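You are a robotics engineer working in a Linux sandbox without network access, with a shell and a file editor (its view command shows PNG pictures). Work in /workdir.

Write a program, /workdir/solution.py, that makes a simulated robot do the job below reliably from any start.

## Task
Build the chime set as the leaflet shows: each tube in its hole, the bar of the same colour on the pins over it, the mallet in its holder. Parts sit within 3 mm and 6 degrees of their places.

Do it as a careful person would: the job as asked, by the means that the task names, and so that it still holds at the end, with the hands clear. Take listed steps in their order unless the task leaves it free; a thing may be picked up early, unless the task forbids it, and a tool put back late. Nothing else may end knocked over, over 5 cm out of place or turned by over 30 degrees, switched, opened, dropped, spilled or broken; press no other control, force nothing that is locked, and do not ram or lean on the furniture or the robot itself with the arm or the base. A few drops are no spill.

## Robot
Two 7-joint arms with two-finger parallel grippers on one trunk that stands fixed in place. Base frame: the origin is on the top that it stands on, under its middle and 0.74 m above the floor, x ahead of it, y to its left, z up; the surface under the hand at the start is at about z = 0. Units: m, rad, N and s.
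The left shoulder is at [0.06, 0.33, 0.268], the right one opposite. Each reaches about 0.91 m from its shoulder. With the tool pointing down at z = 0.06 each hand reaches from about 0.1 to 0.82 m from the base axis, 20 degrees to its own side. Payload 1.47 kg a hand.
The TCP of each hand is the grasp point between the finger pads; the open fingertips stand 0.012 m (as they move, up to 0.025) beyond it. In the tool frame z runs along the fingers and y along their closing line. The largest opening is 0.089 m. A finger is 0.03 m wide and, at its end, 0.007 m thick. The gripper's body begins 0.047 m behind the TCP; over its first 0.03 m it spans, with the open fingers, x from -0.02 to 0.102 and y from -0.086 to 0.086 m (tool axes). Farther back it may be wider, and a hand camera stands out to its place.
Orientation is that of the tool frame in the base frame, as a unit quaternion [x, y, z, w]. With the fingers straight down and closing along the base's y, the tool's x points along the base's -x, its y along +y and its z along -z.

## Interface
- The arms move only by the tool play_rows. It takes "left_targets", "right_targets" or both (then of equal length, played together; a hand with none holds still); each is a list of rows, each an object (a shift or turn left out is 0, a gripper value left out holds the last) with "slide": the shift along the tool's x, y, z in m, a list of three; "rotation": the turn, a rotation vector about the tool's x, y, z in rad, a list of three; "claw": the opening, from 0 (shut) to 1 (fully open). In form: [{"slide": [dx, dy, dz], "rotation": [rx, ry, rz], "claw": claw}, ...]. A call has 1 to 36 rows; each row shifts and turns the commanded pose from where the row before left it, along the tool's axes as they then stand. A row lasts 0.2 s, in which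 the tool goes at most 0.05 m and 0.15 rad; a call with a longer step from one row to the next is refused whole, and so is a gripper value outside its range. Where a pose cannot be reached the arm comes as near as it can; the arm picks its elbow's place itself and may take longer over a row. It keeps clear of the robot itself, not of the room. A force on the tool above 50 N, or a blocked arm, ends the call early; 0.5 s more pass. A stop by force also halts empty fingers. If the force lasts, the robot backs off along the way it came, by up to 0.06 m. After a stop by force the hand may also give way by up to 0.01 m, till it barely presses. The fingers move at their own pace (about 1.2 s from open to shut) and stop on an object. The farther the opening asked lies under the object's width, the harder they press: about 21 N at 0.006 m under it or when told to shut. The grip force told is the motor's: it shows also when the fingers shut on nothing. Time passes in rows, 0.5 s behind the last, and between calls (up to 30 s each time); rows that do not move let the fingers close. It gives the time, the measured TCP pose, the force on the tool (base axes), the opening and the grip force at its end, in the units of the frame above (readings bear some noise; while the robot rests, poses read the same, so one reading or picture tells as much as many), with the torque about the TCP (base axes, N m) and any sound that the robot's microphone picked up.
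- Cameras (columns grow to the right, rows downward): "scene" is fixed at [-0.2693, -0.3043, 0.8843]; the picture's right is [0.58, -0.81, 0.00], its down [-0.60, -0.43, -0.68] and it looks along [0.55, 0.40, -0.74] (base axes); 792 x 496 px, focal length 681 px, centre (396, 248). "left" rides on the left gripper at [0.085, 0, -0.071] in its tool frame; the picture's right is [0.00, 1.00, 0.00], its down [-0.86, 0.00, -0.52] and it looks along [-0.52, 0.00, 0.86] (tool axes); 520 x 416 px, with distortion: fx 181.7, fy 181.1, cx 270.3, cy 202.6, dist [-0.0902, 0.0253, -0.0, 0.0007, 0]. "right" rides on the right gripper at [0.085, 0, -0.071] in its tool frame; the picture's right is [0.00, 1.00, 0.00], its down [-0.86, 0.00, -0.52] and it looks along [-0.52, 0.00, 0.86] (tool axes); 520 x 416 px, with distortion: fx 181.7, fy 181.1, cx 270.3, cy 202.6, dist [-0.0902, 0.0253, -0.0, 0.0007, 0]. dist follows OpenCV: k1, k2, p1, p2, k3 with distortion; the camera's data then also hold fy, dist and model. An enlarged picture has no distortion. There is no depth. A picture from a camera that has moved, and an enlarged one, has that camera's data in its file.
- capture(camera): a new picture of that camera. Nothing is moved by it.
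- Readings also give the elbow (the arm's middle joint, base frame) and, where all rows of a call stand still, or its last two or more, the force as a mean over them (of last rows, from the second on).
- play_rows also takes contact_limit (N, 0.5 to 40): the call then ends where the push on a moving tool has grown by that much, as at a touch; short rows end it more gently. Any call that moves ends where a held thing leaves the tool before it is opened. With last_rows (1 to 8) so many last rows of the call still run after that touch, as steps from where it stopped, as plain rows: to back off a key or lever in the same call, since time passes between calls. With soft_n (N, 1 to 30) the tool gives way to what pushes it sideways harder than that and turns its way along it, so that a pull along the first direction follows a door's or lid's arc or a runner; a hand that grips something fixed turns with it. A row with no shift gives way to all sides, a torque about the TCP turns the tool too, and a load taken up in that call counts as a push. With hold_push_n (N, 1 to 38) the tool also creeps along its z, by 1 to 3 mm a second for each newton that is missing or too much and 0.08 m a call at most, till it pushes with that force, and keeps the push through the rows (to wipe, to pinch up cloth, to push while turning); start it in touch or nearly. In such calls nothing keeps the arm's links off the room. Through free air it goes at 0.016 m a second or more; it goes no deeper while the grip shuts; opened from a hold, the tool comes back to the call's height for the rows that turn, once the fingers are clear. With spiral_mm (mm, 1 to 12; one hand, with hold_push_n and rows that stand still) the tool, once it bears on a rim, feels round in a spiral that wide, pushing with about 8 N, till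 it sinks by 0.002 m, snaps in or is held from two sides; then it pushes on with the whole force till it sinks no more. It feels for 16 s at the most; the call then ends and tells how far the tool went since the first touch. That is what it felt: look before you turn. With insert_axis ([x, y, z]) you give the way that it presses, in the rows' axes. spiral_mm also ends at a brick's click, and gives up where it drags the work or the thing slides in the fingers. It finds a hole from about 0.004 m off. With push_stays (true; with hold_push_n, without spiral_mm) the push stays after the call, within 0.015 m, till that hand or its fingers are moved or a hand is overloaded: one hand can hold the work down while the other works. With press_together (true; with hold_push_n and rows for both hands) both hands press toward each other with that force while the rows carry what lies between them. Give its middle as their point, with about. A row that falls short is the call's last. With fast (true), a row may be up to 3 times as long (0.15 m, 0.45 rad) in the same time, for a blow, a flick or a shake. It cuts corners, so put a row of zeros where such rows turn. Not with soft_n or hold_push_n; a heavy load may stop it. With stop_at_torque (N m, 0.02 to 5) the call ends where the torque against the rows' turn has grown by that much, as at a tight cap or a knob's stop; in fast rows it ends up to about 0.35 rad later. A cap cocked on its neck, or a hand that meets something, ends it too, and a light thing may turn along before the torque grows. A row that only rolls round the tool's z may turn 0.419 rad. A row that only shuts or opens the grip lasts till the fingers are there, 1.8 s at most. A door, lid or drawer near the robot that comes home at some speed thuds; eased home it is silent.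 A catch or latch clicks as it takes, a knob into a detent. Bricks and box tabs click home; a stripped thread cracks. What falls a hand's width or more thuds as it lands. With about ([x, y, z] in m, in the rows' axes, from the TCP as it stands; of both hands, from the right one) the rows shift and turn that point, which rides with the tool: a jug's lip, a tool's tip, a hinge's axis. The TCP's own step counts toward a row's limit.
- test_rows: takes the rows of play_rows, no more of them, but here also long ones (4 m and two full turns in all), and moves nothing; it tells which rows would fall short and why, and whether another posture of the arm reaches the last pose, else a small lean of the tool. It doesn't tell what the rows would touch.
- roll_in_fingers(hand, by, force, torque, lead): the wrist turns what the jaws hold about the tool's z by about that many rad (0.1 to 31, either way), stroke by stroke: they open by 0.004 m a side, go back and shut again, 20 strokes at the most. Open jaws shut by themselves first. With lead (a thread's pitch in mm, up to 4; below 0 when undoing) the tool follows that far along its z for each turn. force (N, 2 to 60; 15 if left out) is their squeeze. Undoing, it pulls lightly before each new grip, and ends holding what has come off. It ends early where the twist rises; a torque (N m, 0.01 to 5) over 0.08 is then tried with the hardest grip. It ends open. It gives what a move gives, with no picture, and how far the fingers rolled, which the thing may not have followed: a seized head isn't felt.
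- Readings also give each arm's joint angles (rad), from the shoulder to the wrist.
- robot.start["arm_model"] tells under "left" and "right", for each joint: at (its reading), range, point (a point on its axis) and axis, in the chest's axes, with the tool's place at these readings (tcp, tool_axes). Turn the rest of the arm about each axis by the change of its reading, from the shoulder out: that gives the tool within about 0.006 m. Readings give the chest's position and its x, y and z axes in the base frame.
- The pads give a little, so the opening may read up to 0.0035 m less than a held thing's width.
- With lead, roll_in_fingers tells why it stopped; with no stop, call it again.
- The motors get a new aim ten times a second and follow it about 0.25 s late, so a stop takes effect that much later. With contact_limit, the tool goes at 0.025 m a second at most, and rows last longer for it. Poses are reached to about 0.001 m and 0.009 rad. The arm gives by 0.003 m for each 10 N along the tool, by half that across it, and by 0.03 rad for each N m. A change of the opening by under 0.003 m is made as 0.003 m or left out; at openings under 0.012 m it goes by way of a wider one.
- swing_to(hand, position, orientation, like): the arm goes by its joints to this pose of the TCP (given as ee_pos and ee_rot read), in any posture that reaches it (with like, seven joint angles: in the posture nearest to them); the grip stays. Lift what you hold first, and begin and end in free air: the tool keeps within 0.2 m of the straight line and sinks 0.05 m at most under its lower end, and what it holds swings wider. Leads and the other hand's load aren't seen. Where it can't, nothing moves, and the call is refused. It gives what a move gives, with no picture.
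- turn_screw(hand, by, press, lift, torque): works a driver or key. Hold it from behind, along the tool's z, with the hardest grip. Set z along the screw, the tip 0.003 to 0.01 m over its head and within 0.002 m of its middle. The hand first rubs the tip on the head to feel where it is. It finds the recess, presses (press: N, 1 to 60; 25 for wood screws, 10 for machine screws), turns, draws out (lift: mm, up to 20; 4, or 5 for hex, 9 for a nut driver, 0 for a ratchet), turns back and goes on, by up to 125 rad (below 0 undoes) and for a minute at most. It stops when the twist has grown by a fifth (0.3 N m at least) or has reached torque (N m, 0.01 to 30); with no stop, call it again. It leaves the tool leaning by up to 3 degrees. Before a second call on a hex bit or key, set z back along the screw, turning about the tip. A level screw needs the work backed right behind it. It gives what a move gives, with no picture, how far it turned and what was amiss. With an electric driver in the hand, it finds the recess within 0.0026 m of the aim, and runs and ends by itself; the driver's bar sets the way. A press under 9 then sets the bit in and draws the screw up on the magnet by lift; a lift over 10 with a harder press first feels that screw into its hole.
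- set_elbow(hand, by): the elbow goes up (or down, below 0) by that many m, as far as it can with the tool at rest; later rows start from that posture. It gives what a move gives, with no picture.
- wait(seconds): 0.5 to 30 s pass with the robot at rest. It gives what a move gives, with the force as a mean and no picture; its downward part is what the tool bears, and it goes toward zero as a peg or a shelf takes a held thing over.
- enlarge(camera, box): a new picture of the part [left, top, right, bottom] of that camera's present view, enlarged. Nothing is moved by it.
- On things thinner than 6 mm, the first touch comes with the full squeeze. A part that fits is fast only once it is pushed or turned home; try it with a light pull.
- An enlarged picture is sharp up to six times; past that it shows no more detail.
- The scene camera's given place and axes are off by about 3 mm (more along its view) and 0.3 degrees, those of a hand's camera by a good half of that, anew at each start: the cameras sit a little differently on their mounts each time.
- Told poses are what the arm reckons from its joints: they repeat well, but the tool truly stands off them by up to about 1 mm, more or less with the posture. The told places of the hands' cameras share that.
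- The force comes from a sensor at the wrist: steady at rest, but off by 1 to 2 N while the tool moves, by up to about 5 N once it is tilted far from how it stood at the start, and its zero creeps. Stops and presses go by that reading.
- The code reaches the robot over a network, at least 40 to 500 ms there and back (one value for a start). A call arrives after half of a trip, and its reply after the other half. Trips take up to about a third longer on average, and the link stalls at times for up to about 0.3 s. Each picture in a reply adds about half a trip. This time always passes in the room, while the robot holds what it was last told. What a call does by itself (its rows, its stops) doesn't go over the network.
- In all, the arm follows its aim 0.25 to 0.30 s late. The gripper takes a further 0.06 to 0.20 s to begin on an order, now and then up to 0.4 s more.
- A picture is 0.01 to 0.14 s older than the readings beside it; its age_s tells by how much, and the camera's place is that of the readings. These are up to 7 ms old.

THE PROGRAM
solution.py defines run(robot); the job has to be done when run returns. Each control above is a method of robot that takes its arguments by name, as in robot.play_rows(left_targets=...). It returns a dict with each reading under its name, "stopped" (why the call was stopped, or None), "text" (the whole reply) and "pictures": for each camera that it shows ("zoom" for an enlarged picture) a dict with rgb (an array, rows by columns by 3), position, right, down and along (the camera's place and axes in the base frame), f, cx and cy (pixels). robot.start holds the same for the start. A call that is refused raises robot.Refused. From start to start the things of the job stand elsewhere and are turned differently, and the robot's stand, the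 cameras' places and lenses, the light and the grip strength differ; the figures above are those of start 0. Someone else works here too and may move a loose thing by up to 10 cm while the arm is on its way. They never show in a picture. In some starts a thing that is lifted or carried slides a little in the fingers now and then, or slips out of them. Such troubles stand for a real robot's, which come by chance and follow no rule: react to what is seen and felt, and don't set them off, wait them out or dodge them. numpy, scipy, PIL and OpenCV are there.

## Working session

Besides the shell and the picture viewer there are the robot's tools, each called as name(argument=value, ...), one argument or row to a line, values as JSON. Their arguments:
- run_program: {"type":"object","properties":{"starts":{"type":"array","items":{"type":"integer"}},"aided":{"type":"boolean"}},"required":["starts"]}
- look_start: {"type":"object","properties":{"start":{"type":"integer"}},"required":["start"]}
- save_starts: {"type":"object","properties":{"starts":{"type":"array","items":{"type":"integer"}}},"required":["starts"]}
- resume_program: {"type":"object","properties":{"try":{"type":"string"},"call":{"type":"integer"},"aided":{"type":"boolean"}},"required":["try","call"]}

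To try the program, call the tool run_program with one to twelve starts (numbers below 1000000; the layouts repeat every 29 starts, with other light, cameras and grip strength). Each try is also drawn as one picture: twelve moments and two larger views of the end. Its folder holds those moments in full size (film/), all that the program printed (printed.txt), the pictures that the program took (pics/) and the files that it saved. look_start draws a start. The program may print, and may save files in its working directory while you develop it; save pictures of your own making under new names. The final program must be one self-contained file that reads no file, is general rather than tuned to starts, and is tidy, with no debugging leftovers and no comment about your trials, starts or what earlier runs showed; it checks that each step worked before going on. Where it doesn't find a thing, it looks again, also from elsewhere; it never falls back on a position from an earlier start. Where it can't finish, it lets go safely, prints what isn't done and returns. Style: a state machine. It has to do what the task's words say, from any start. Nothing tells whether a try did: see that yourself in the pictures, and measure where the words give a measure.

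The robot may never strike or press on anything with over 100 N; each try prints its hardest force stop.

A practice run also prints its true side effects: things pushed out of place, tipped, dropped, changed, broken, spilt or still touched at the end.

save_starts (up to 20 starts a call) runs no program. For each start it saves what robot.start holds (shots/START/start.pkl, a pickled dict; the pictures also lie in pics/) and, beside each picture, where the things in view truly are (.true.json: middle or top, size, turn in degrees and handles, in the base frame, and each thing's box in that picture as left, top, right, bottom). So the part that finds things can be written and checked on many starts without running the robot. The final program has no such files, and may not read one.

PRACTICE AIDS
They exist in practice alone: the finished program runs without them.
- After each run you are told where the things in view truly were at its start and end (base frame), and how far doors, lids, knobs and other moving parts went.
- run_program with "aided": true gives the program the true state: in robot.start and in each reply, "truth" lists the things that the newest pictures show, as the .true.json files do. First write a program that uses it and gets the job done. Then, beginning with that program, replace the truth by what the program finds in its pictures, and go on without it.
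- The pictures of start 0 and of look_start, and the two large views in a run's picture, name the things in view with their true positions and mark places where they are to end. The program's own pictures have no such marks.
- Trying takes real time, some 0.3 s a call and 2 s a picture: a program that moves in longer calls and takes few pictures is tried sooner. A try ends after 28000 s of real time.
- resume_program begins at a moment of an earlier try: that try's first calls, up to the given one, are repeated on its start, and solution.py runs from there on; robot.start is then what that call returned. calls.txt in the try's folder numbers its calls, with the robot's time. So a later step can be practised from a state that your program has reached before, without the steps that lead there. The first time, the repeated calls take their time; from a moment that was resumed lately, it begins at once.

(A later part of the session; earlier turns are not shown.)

View /tmp/pair250.png

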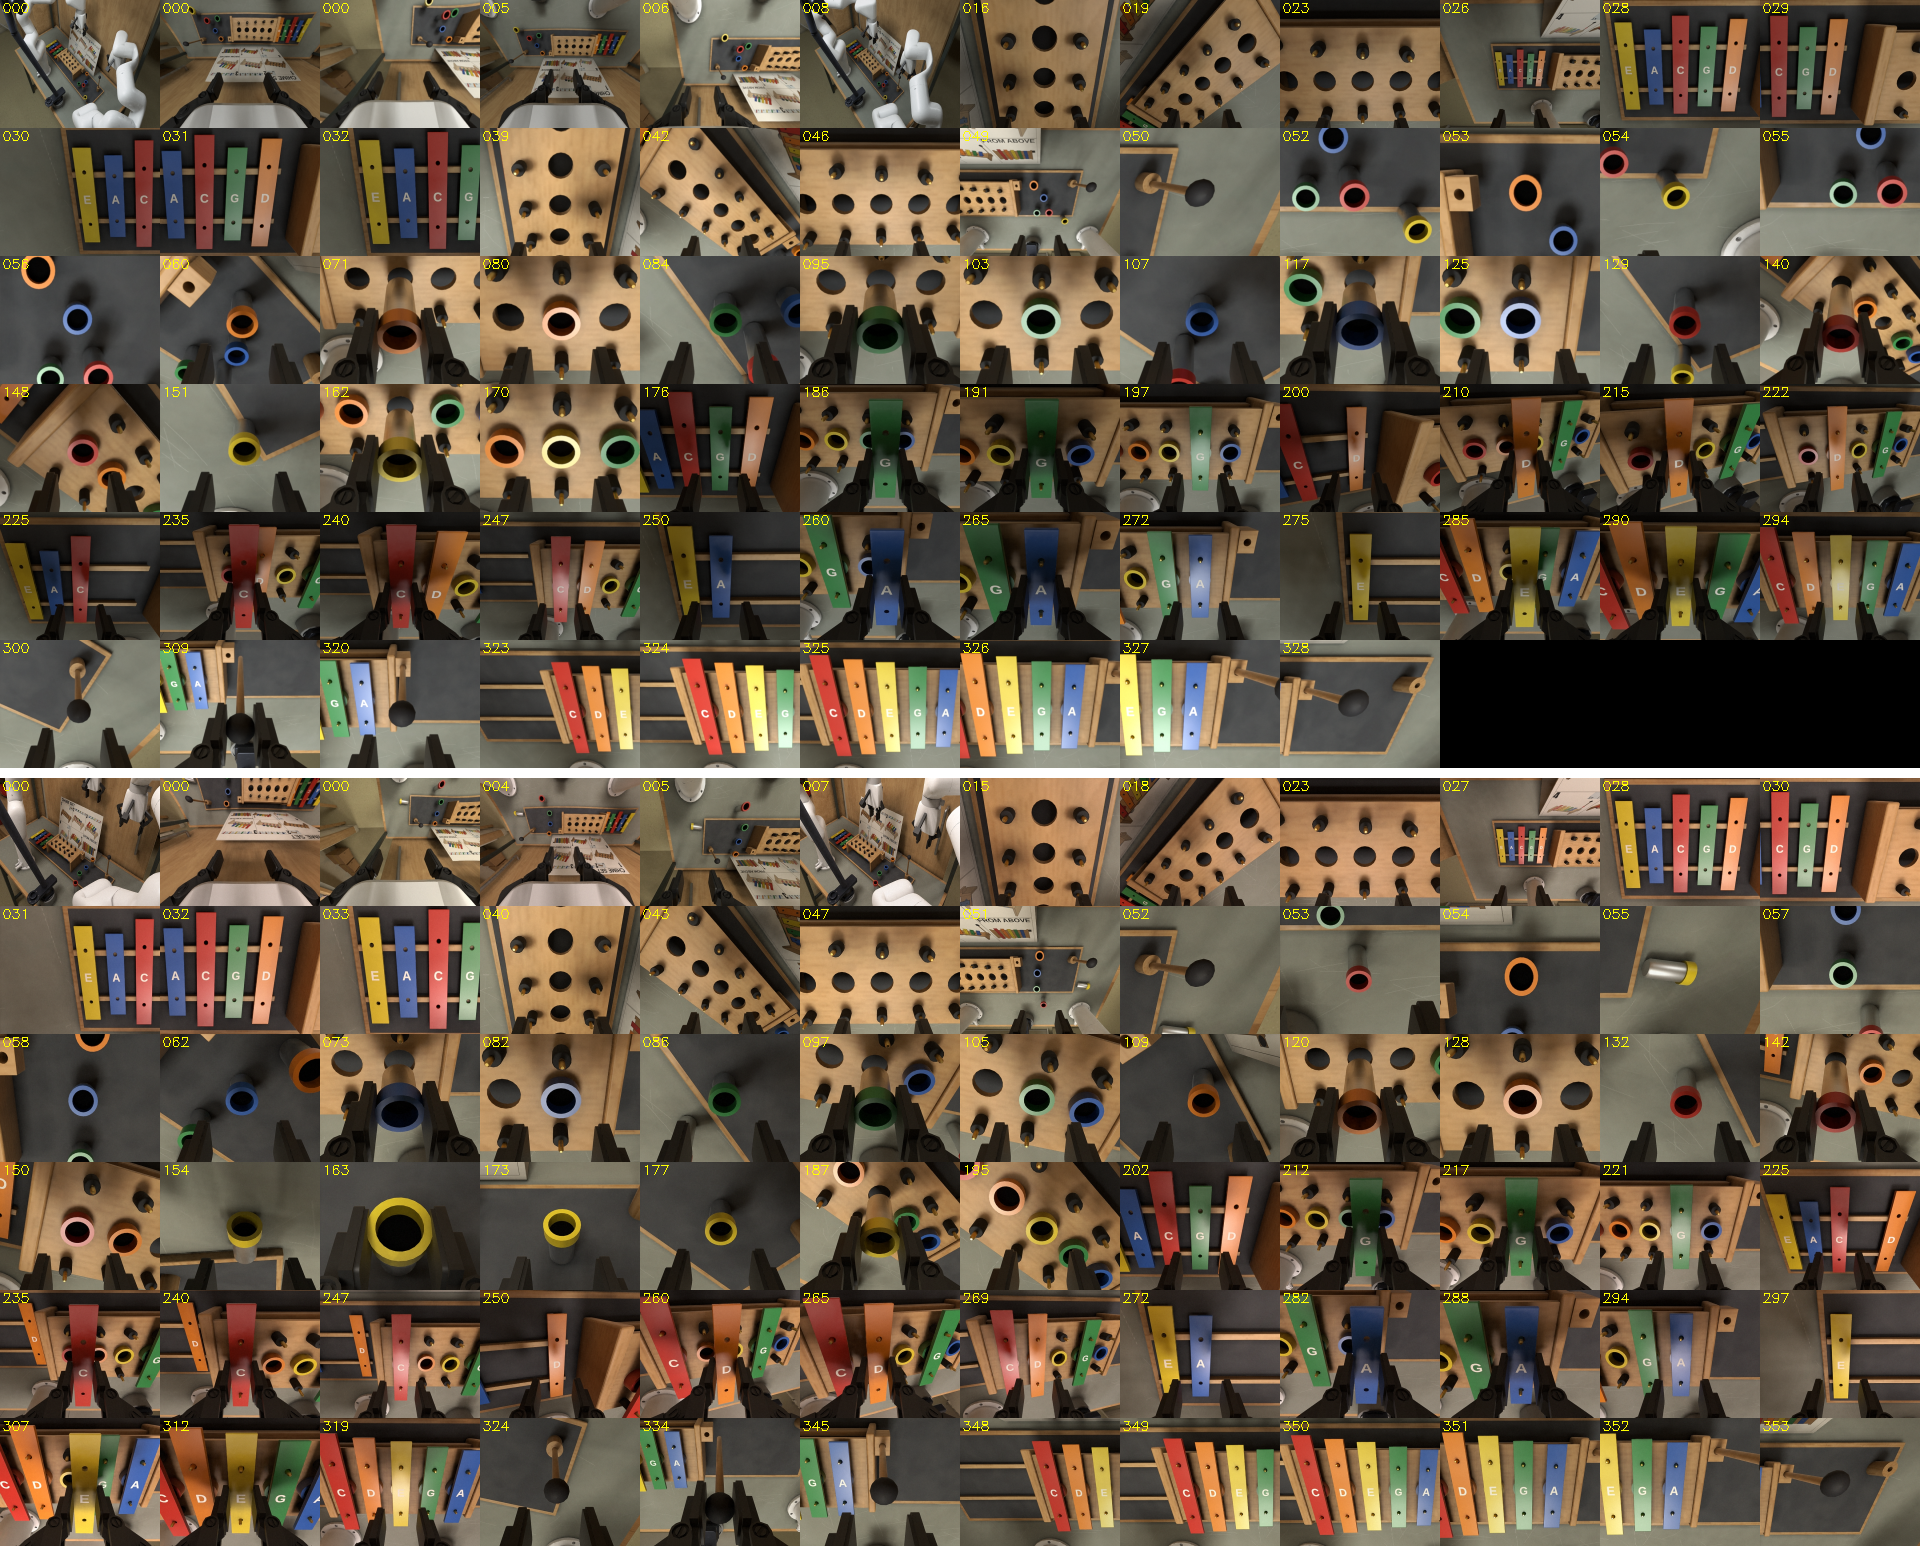

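View /tmp/pair258.png

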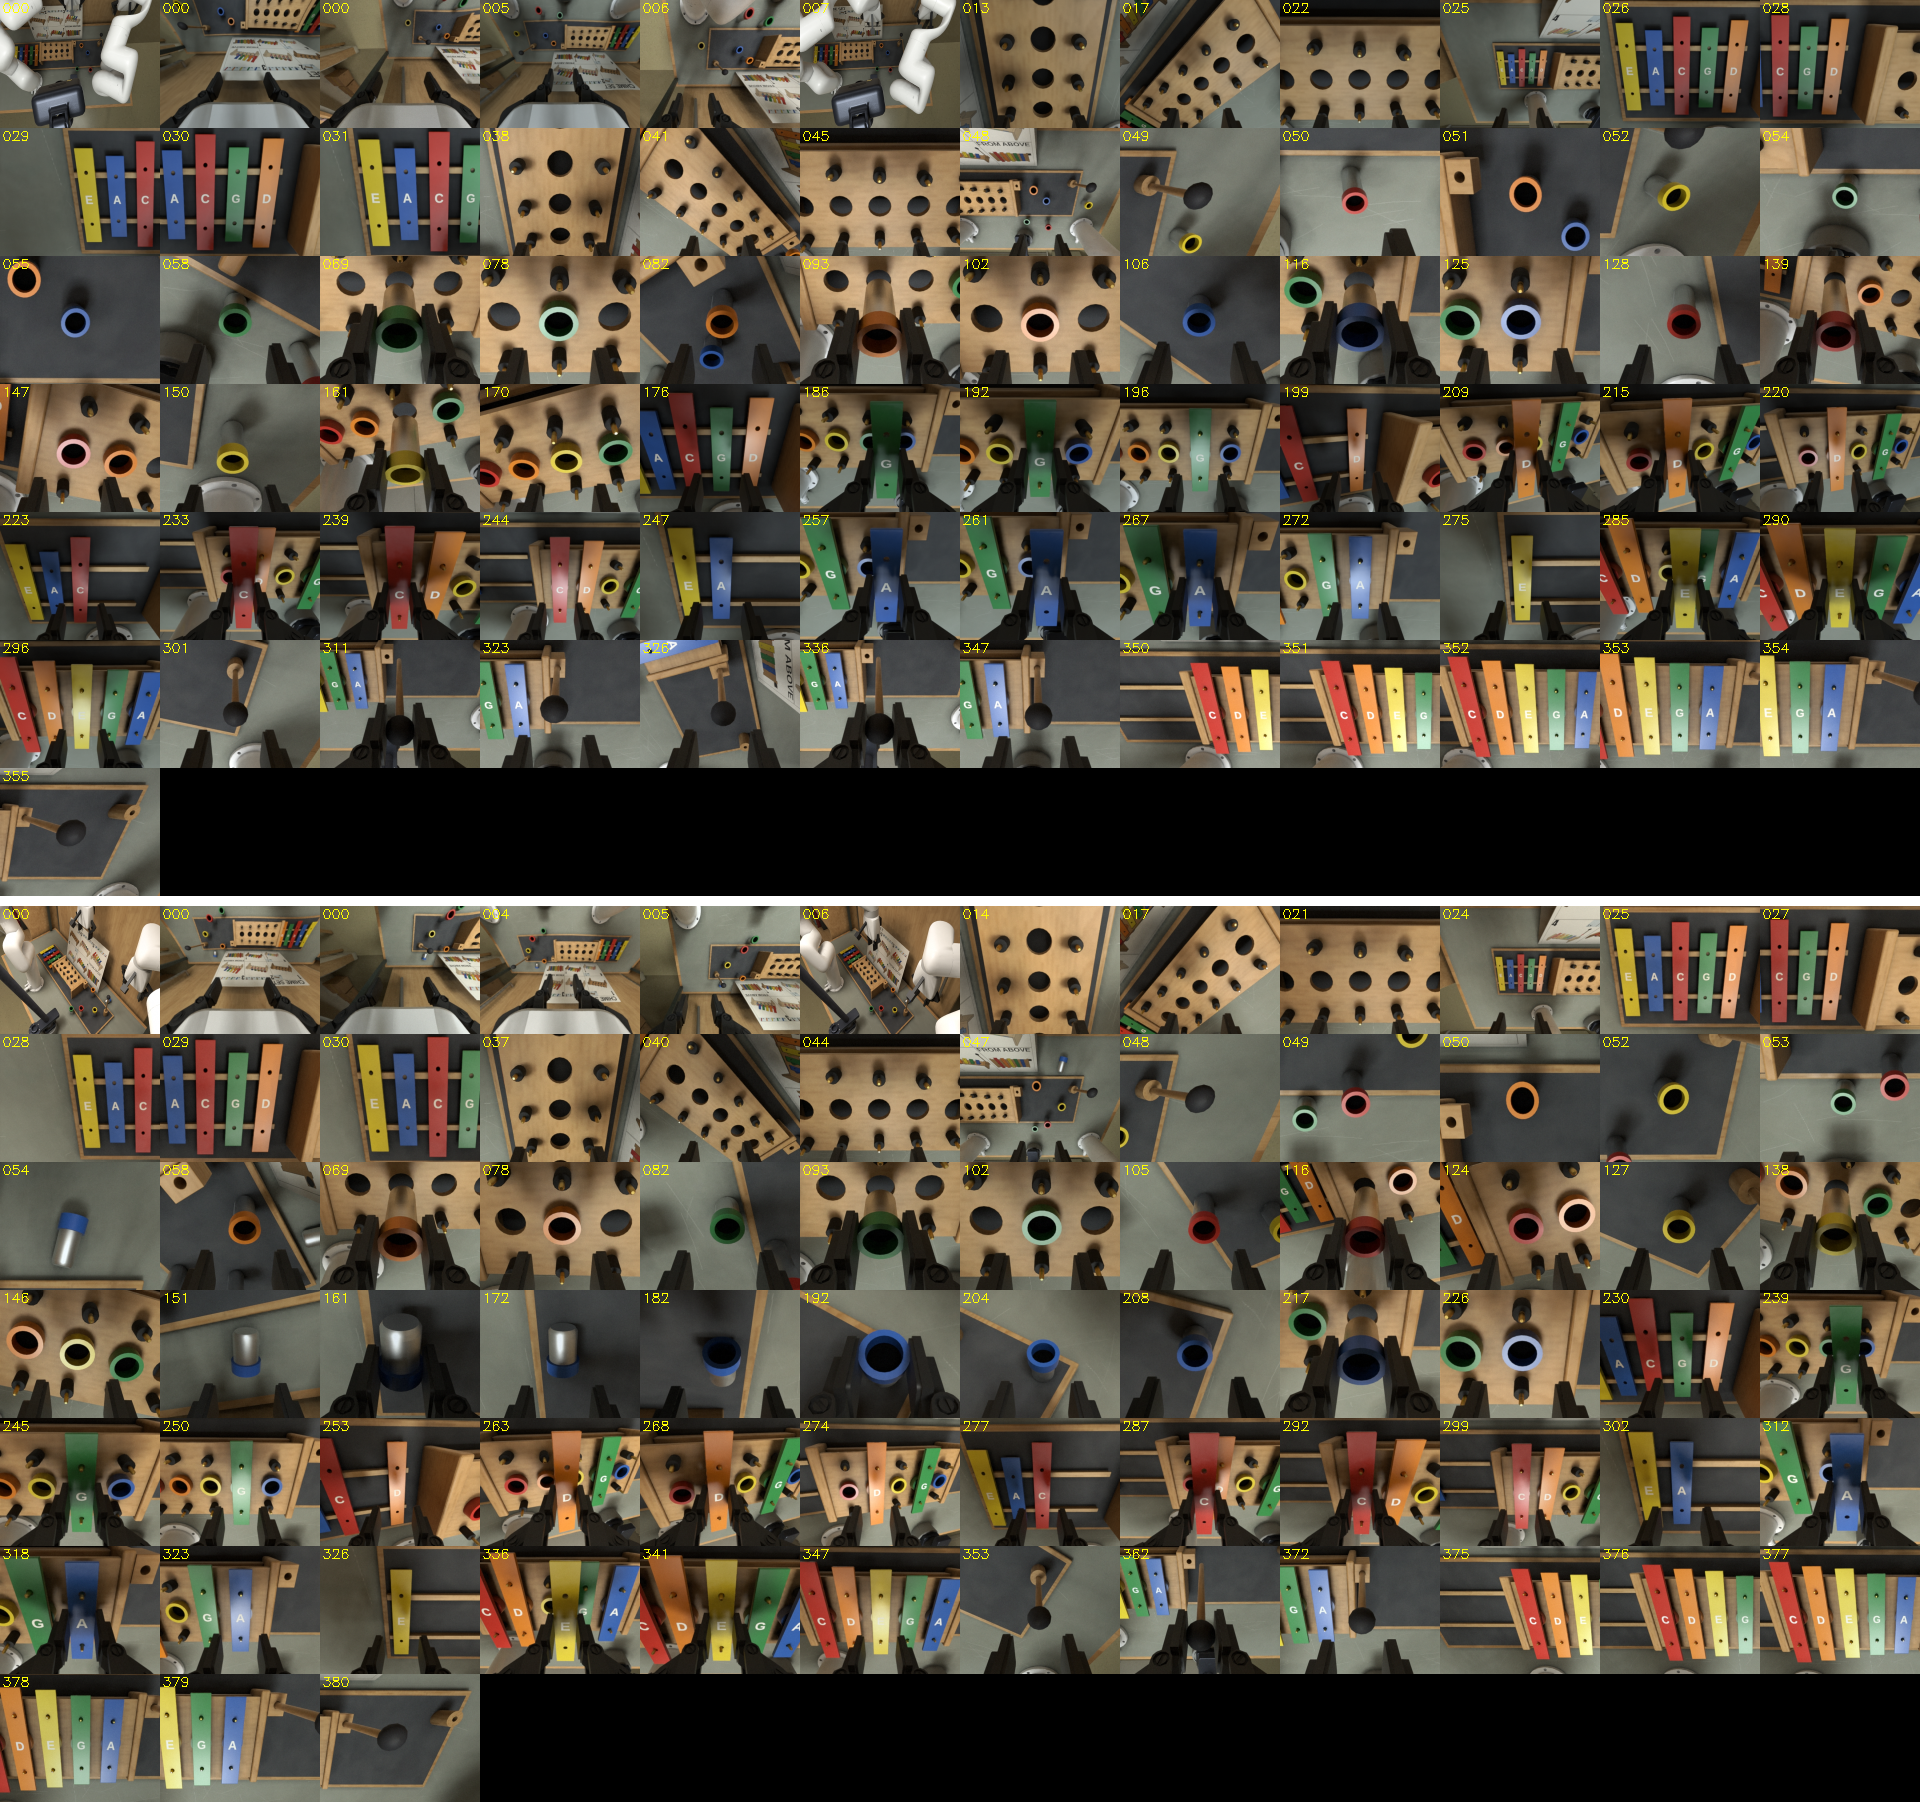

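```bash
cd /workdir; md5sum solution.py runs/040_start261/solution.py; grep -n "^import\|^from" solution.py; grep -n -i "trial\|earlier run\|todo\|debug\|truth\|np.load\|imread\|imwrite\|time.sleep" solution.py; sed -n 1,14p solution.py; tail -14 solution.py
```

```text
ec5b9b80f42f596b9cbeeaf38623e12c  solution.py
ec5b9b80f42f596b9cbeeaf38623e12c  runs/040_start261/solution.py
7:import contextlib
8:import functools
9:import itertools
10:from collections import namedtuple
12:import cv2
13:import numpy as np
14:from scipy import ndimage
15:from scipy.spatial.transform import Rotation
557:def seek(views, thing, trials, others, count):
558:    """Trials are poses, each with shifts to try; gives the few poses at which the outline meets most contrast."""
560:    for at, shifts in trials:
628:def recognise(views, thing, trials, spread, others, axes=np.eye(3), count=3):
629:    """The best fit from the most promising of the trials."""
631:                   for at in seek(views, thing, trials, others, count))
1051:    def trials(self, eye, patch, part, rests):
1053:        trials = []
1058:                trials.append((shifted(at, place - mark), shifts))
1059:        return trials
1065:            matches.append(recognise(views, part, self.trials(views[0].eye, patch, part, some), RESTING, others))
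1085:        trials = [(pose(middle - spin @ part.mark, spin), shifts) for spin, shifts in tumbles]
1086:        return recognise(views, part, trials, LOOSE, self.solids(part) + STAND, count=12)
1582:            trials = [(pose(pinch, turn(angle * axes[:, 1])) @ pose(-pinch) @ guess, grid(2, 20, 0, 20) @ axes.T)
1584:            slid = recognise([view], part, trials, spread, others, axes)
1627:                    trials = [(behind @ pose((0, 0, 0), turn(yaw * Z)), grid(3, 15, 90)) for yaw in (-0.04, 0, 0.04)]
1628:                    match = best_of(recognise([view], bay.leaflet, trials, (5, 10, 1, 0.3, 0.3, 1), bay.frame.solids(8))
"""Builds the chime set: tubes into their holes, bars onto the pins, mallet into its holder.

Lengths are in millimetres and angles in radians; poses are 4x4 matrices in the base frame.
Things are found by fitting their outlines to the pictures of the hand cameras. Moves are
checked against a model of the room and by the robot's own row test before they are played.
"""
import contextlib
import functools
import itertools
from collections import namedtuple

import cv2
import numpy as np
from scipy import ndimage
                if bay.seated(part) and not (self.locate(arm, part, part.pose) and bay.seated(part)):
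                    self.part = part
                    return self.recover
        return self.finish

    def finish(self):
        for arm in self.arms.values():
            self.travel(arm, arm.parking)
        undone = [part.name for part in self.bay.parts if not self.bay.seated(part)]
        print("Not in place: " + ", ".join(undone) + "." if undone else "The chime set is built.")


def run(robot):
    Job(robot).run()
```

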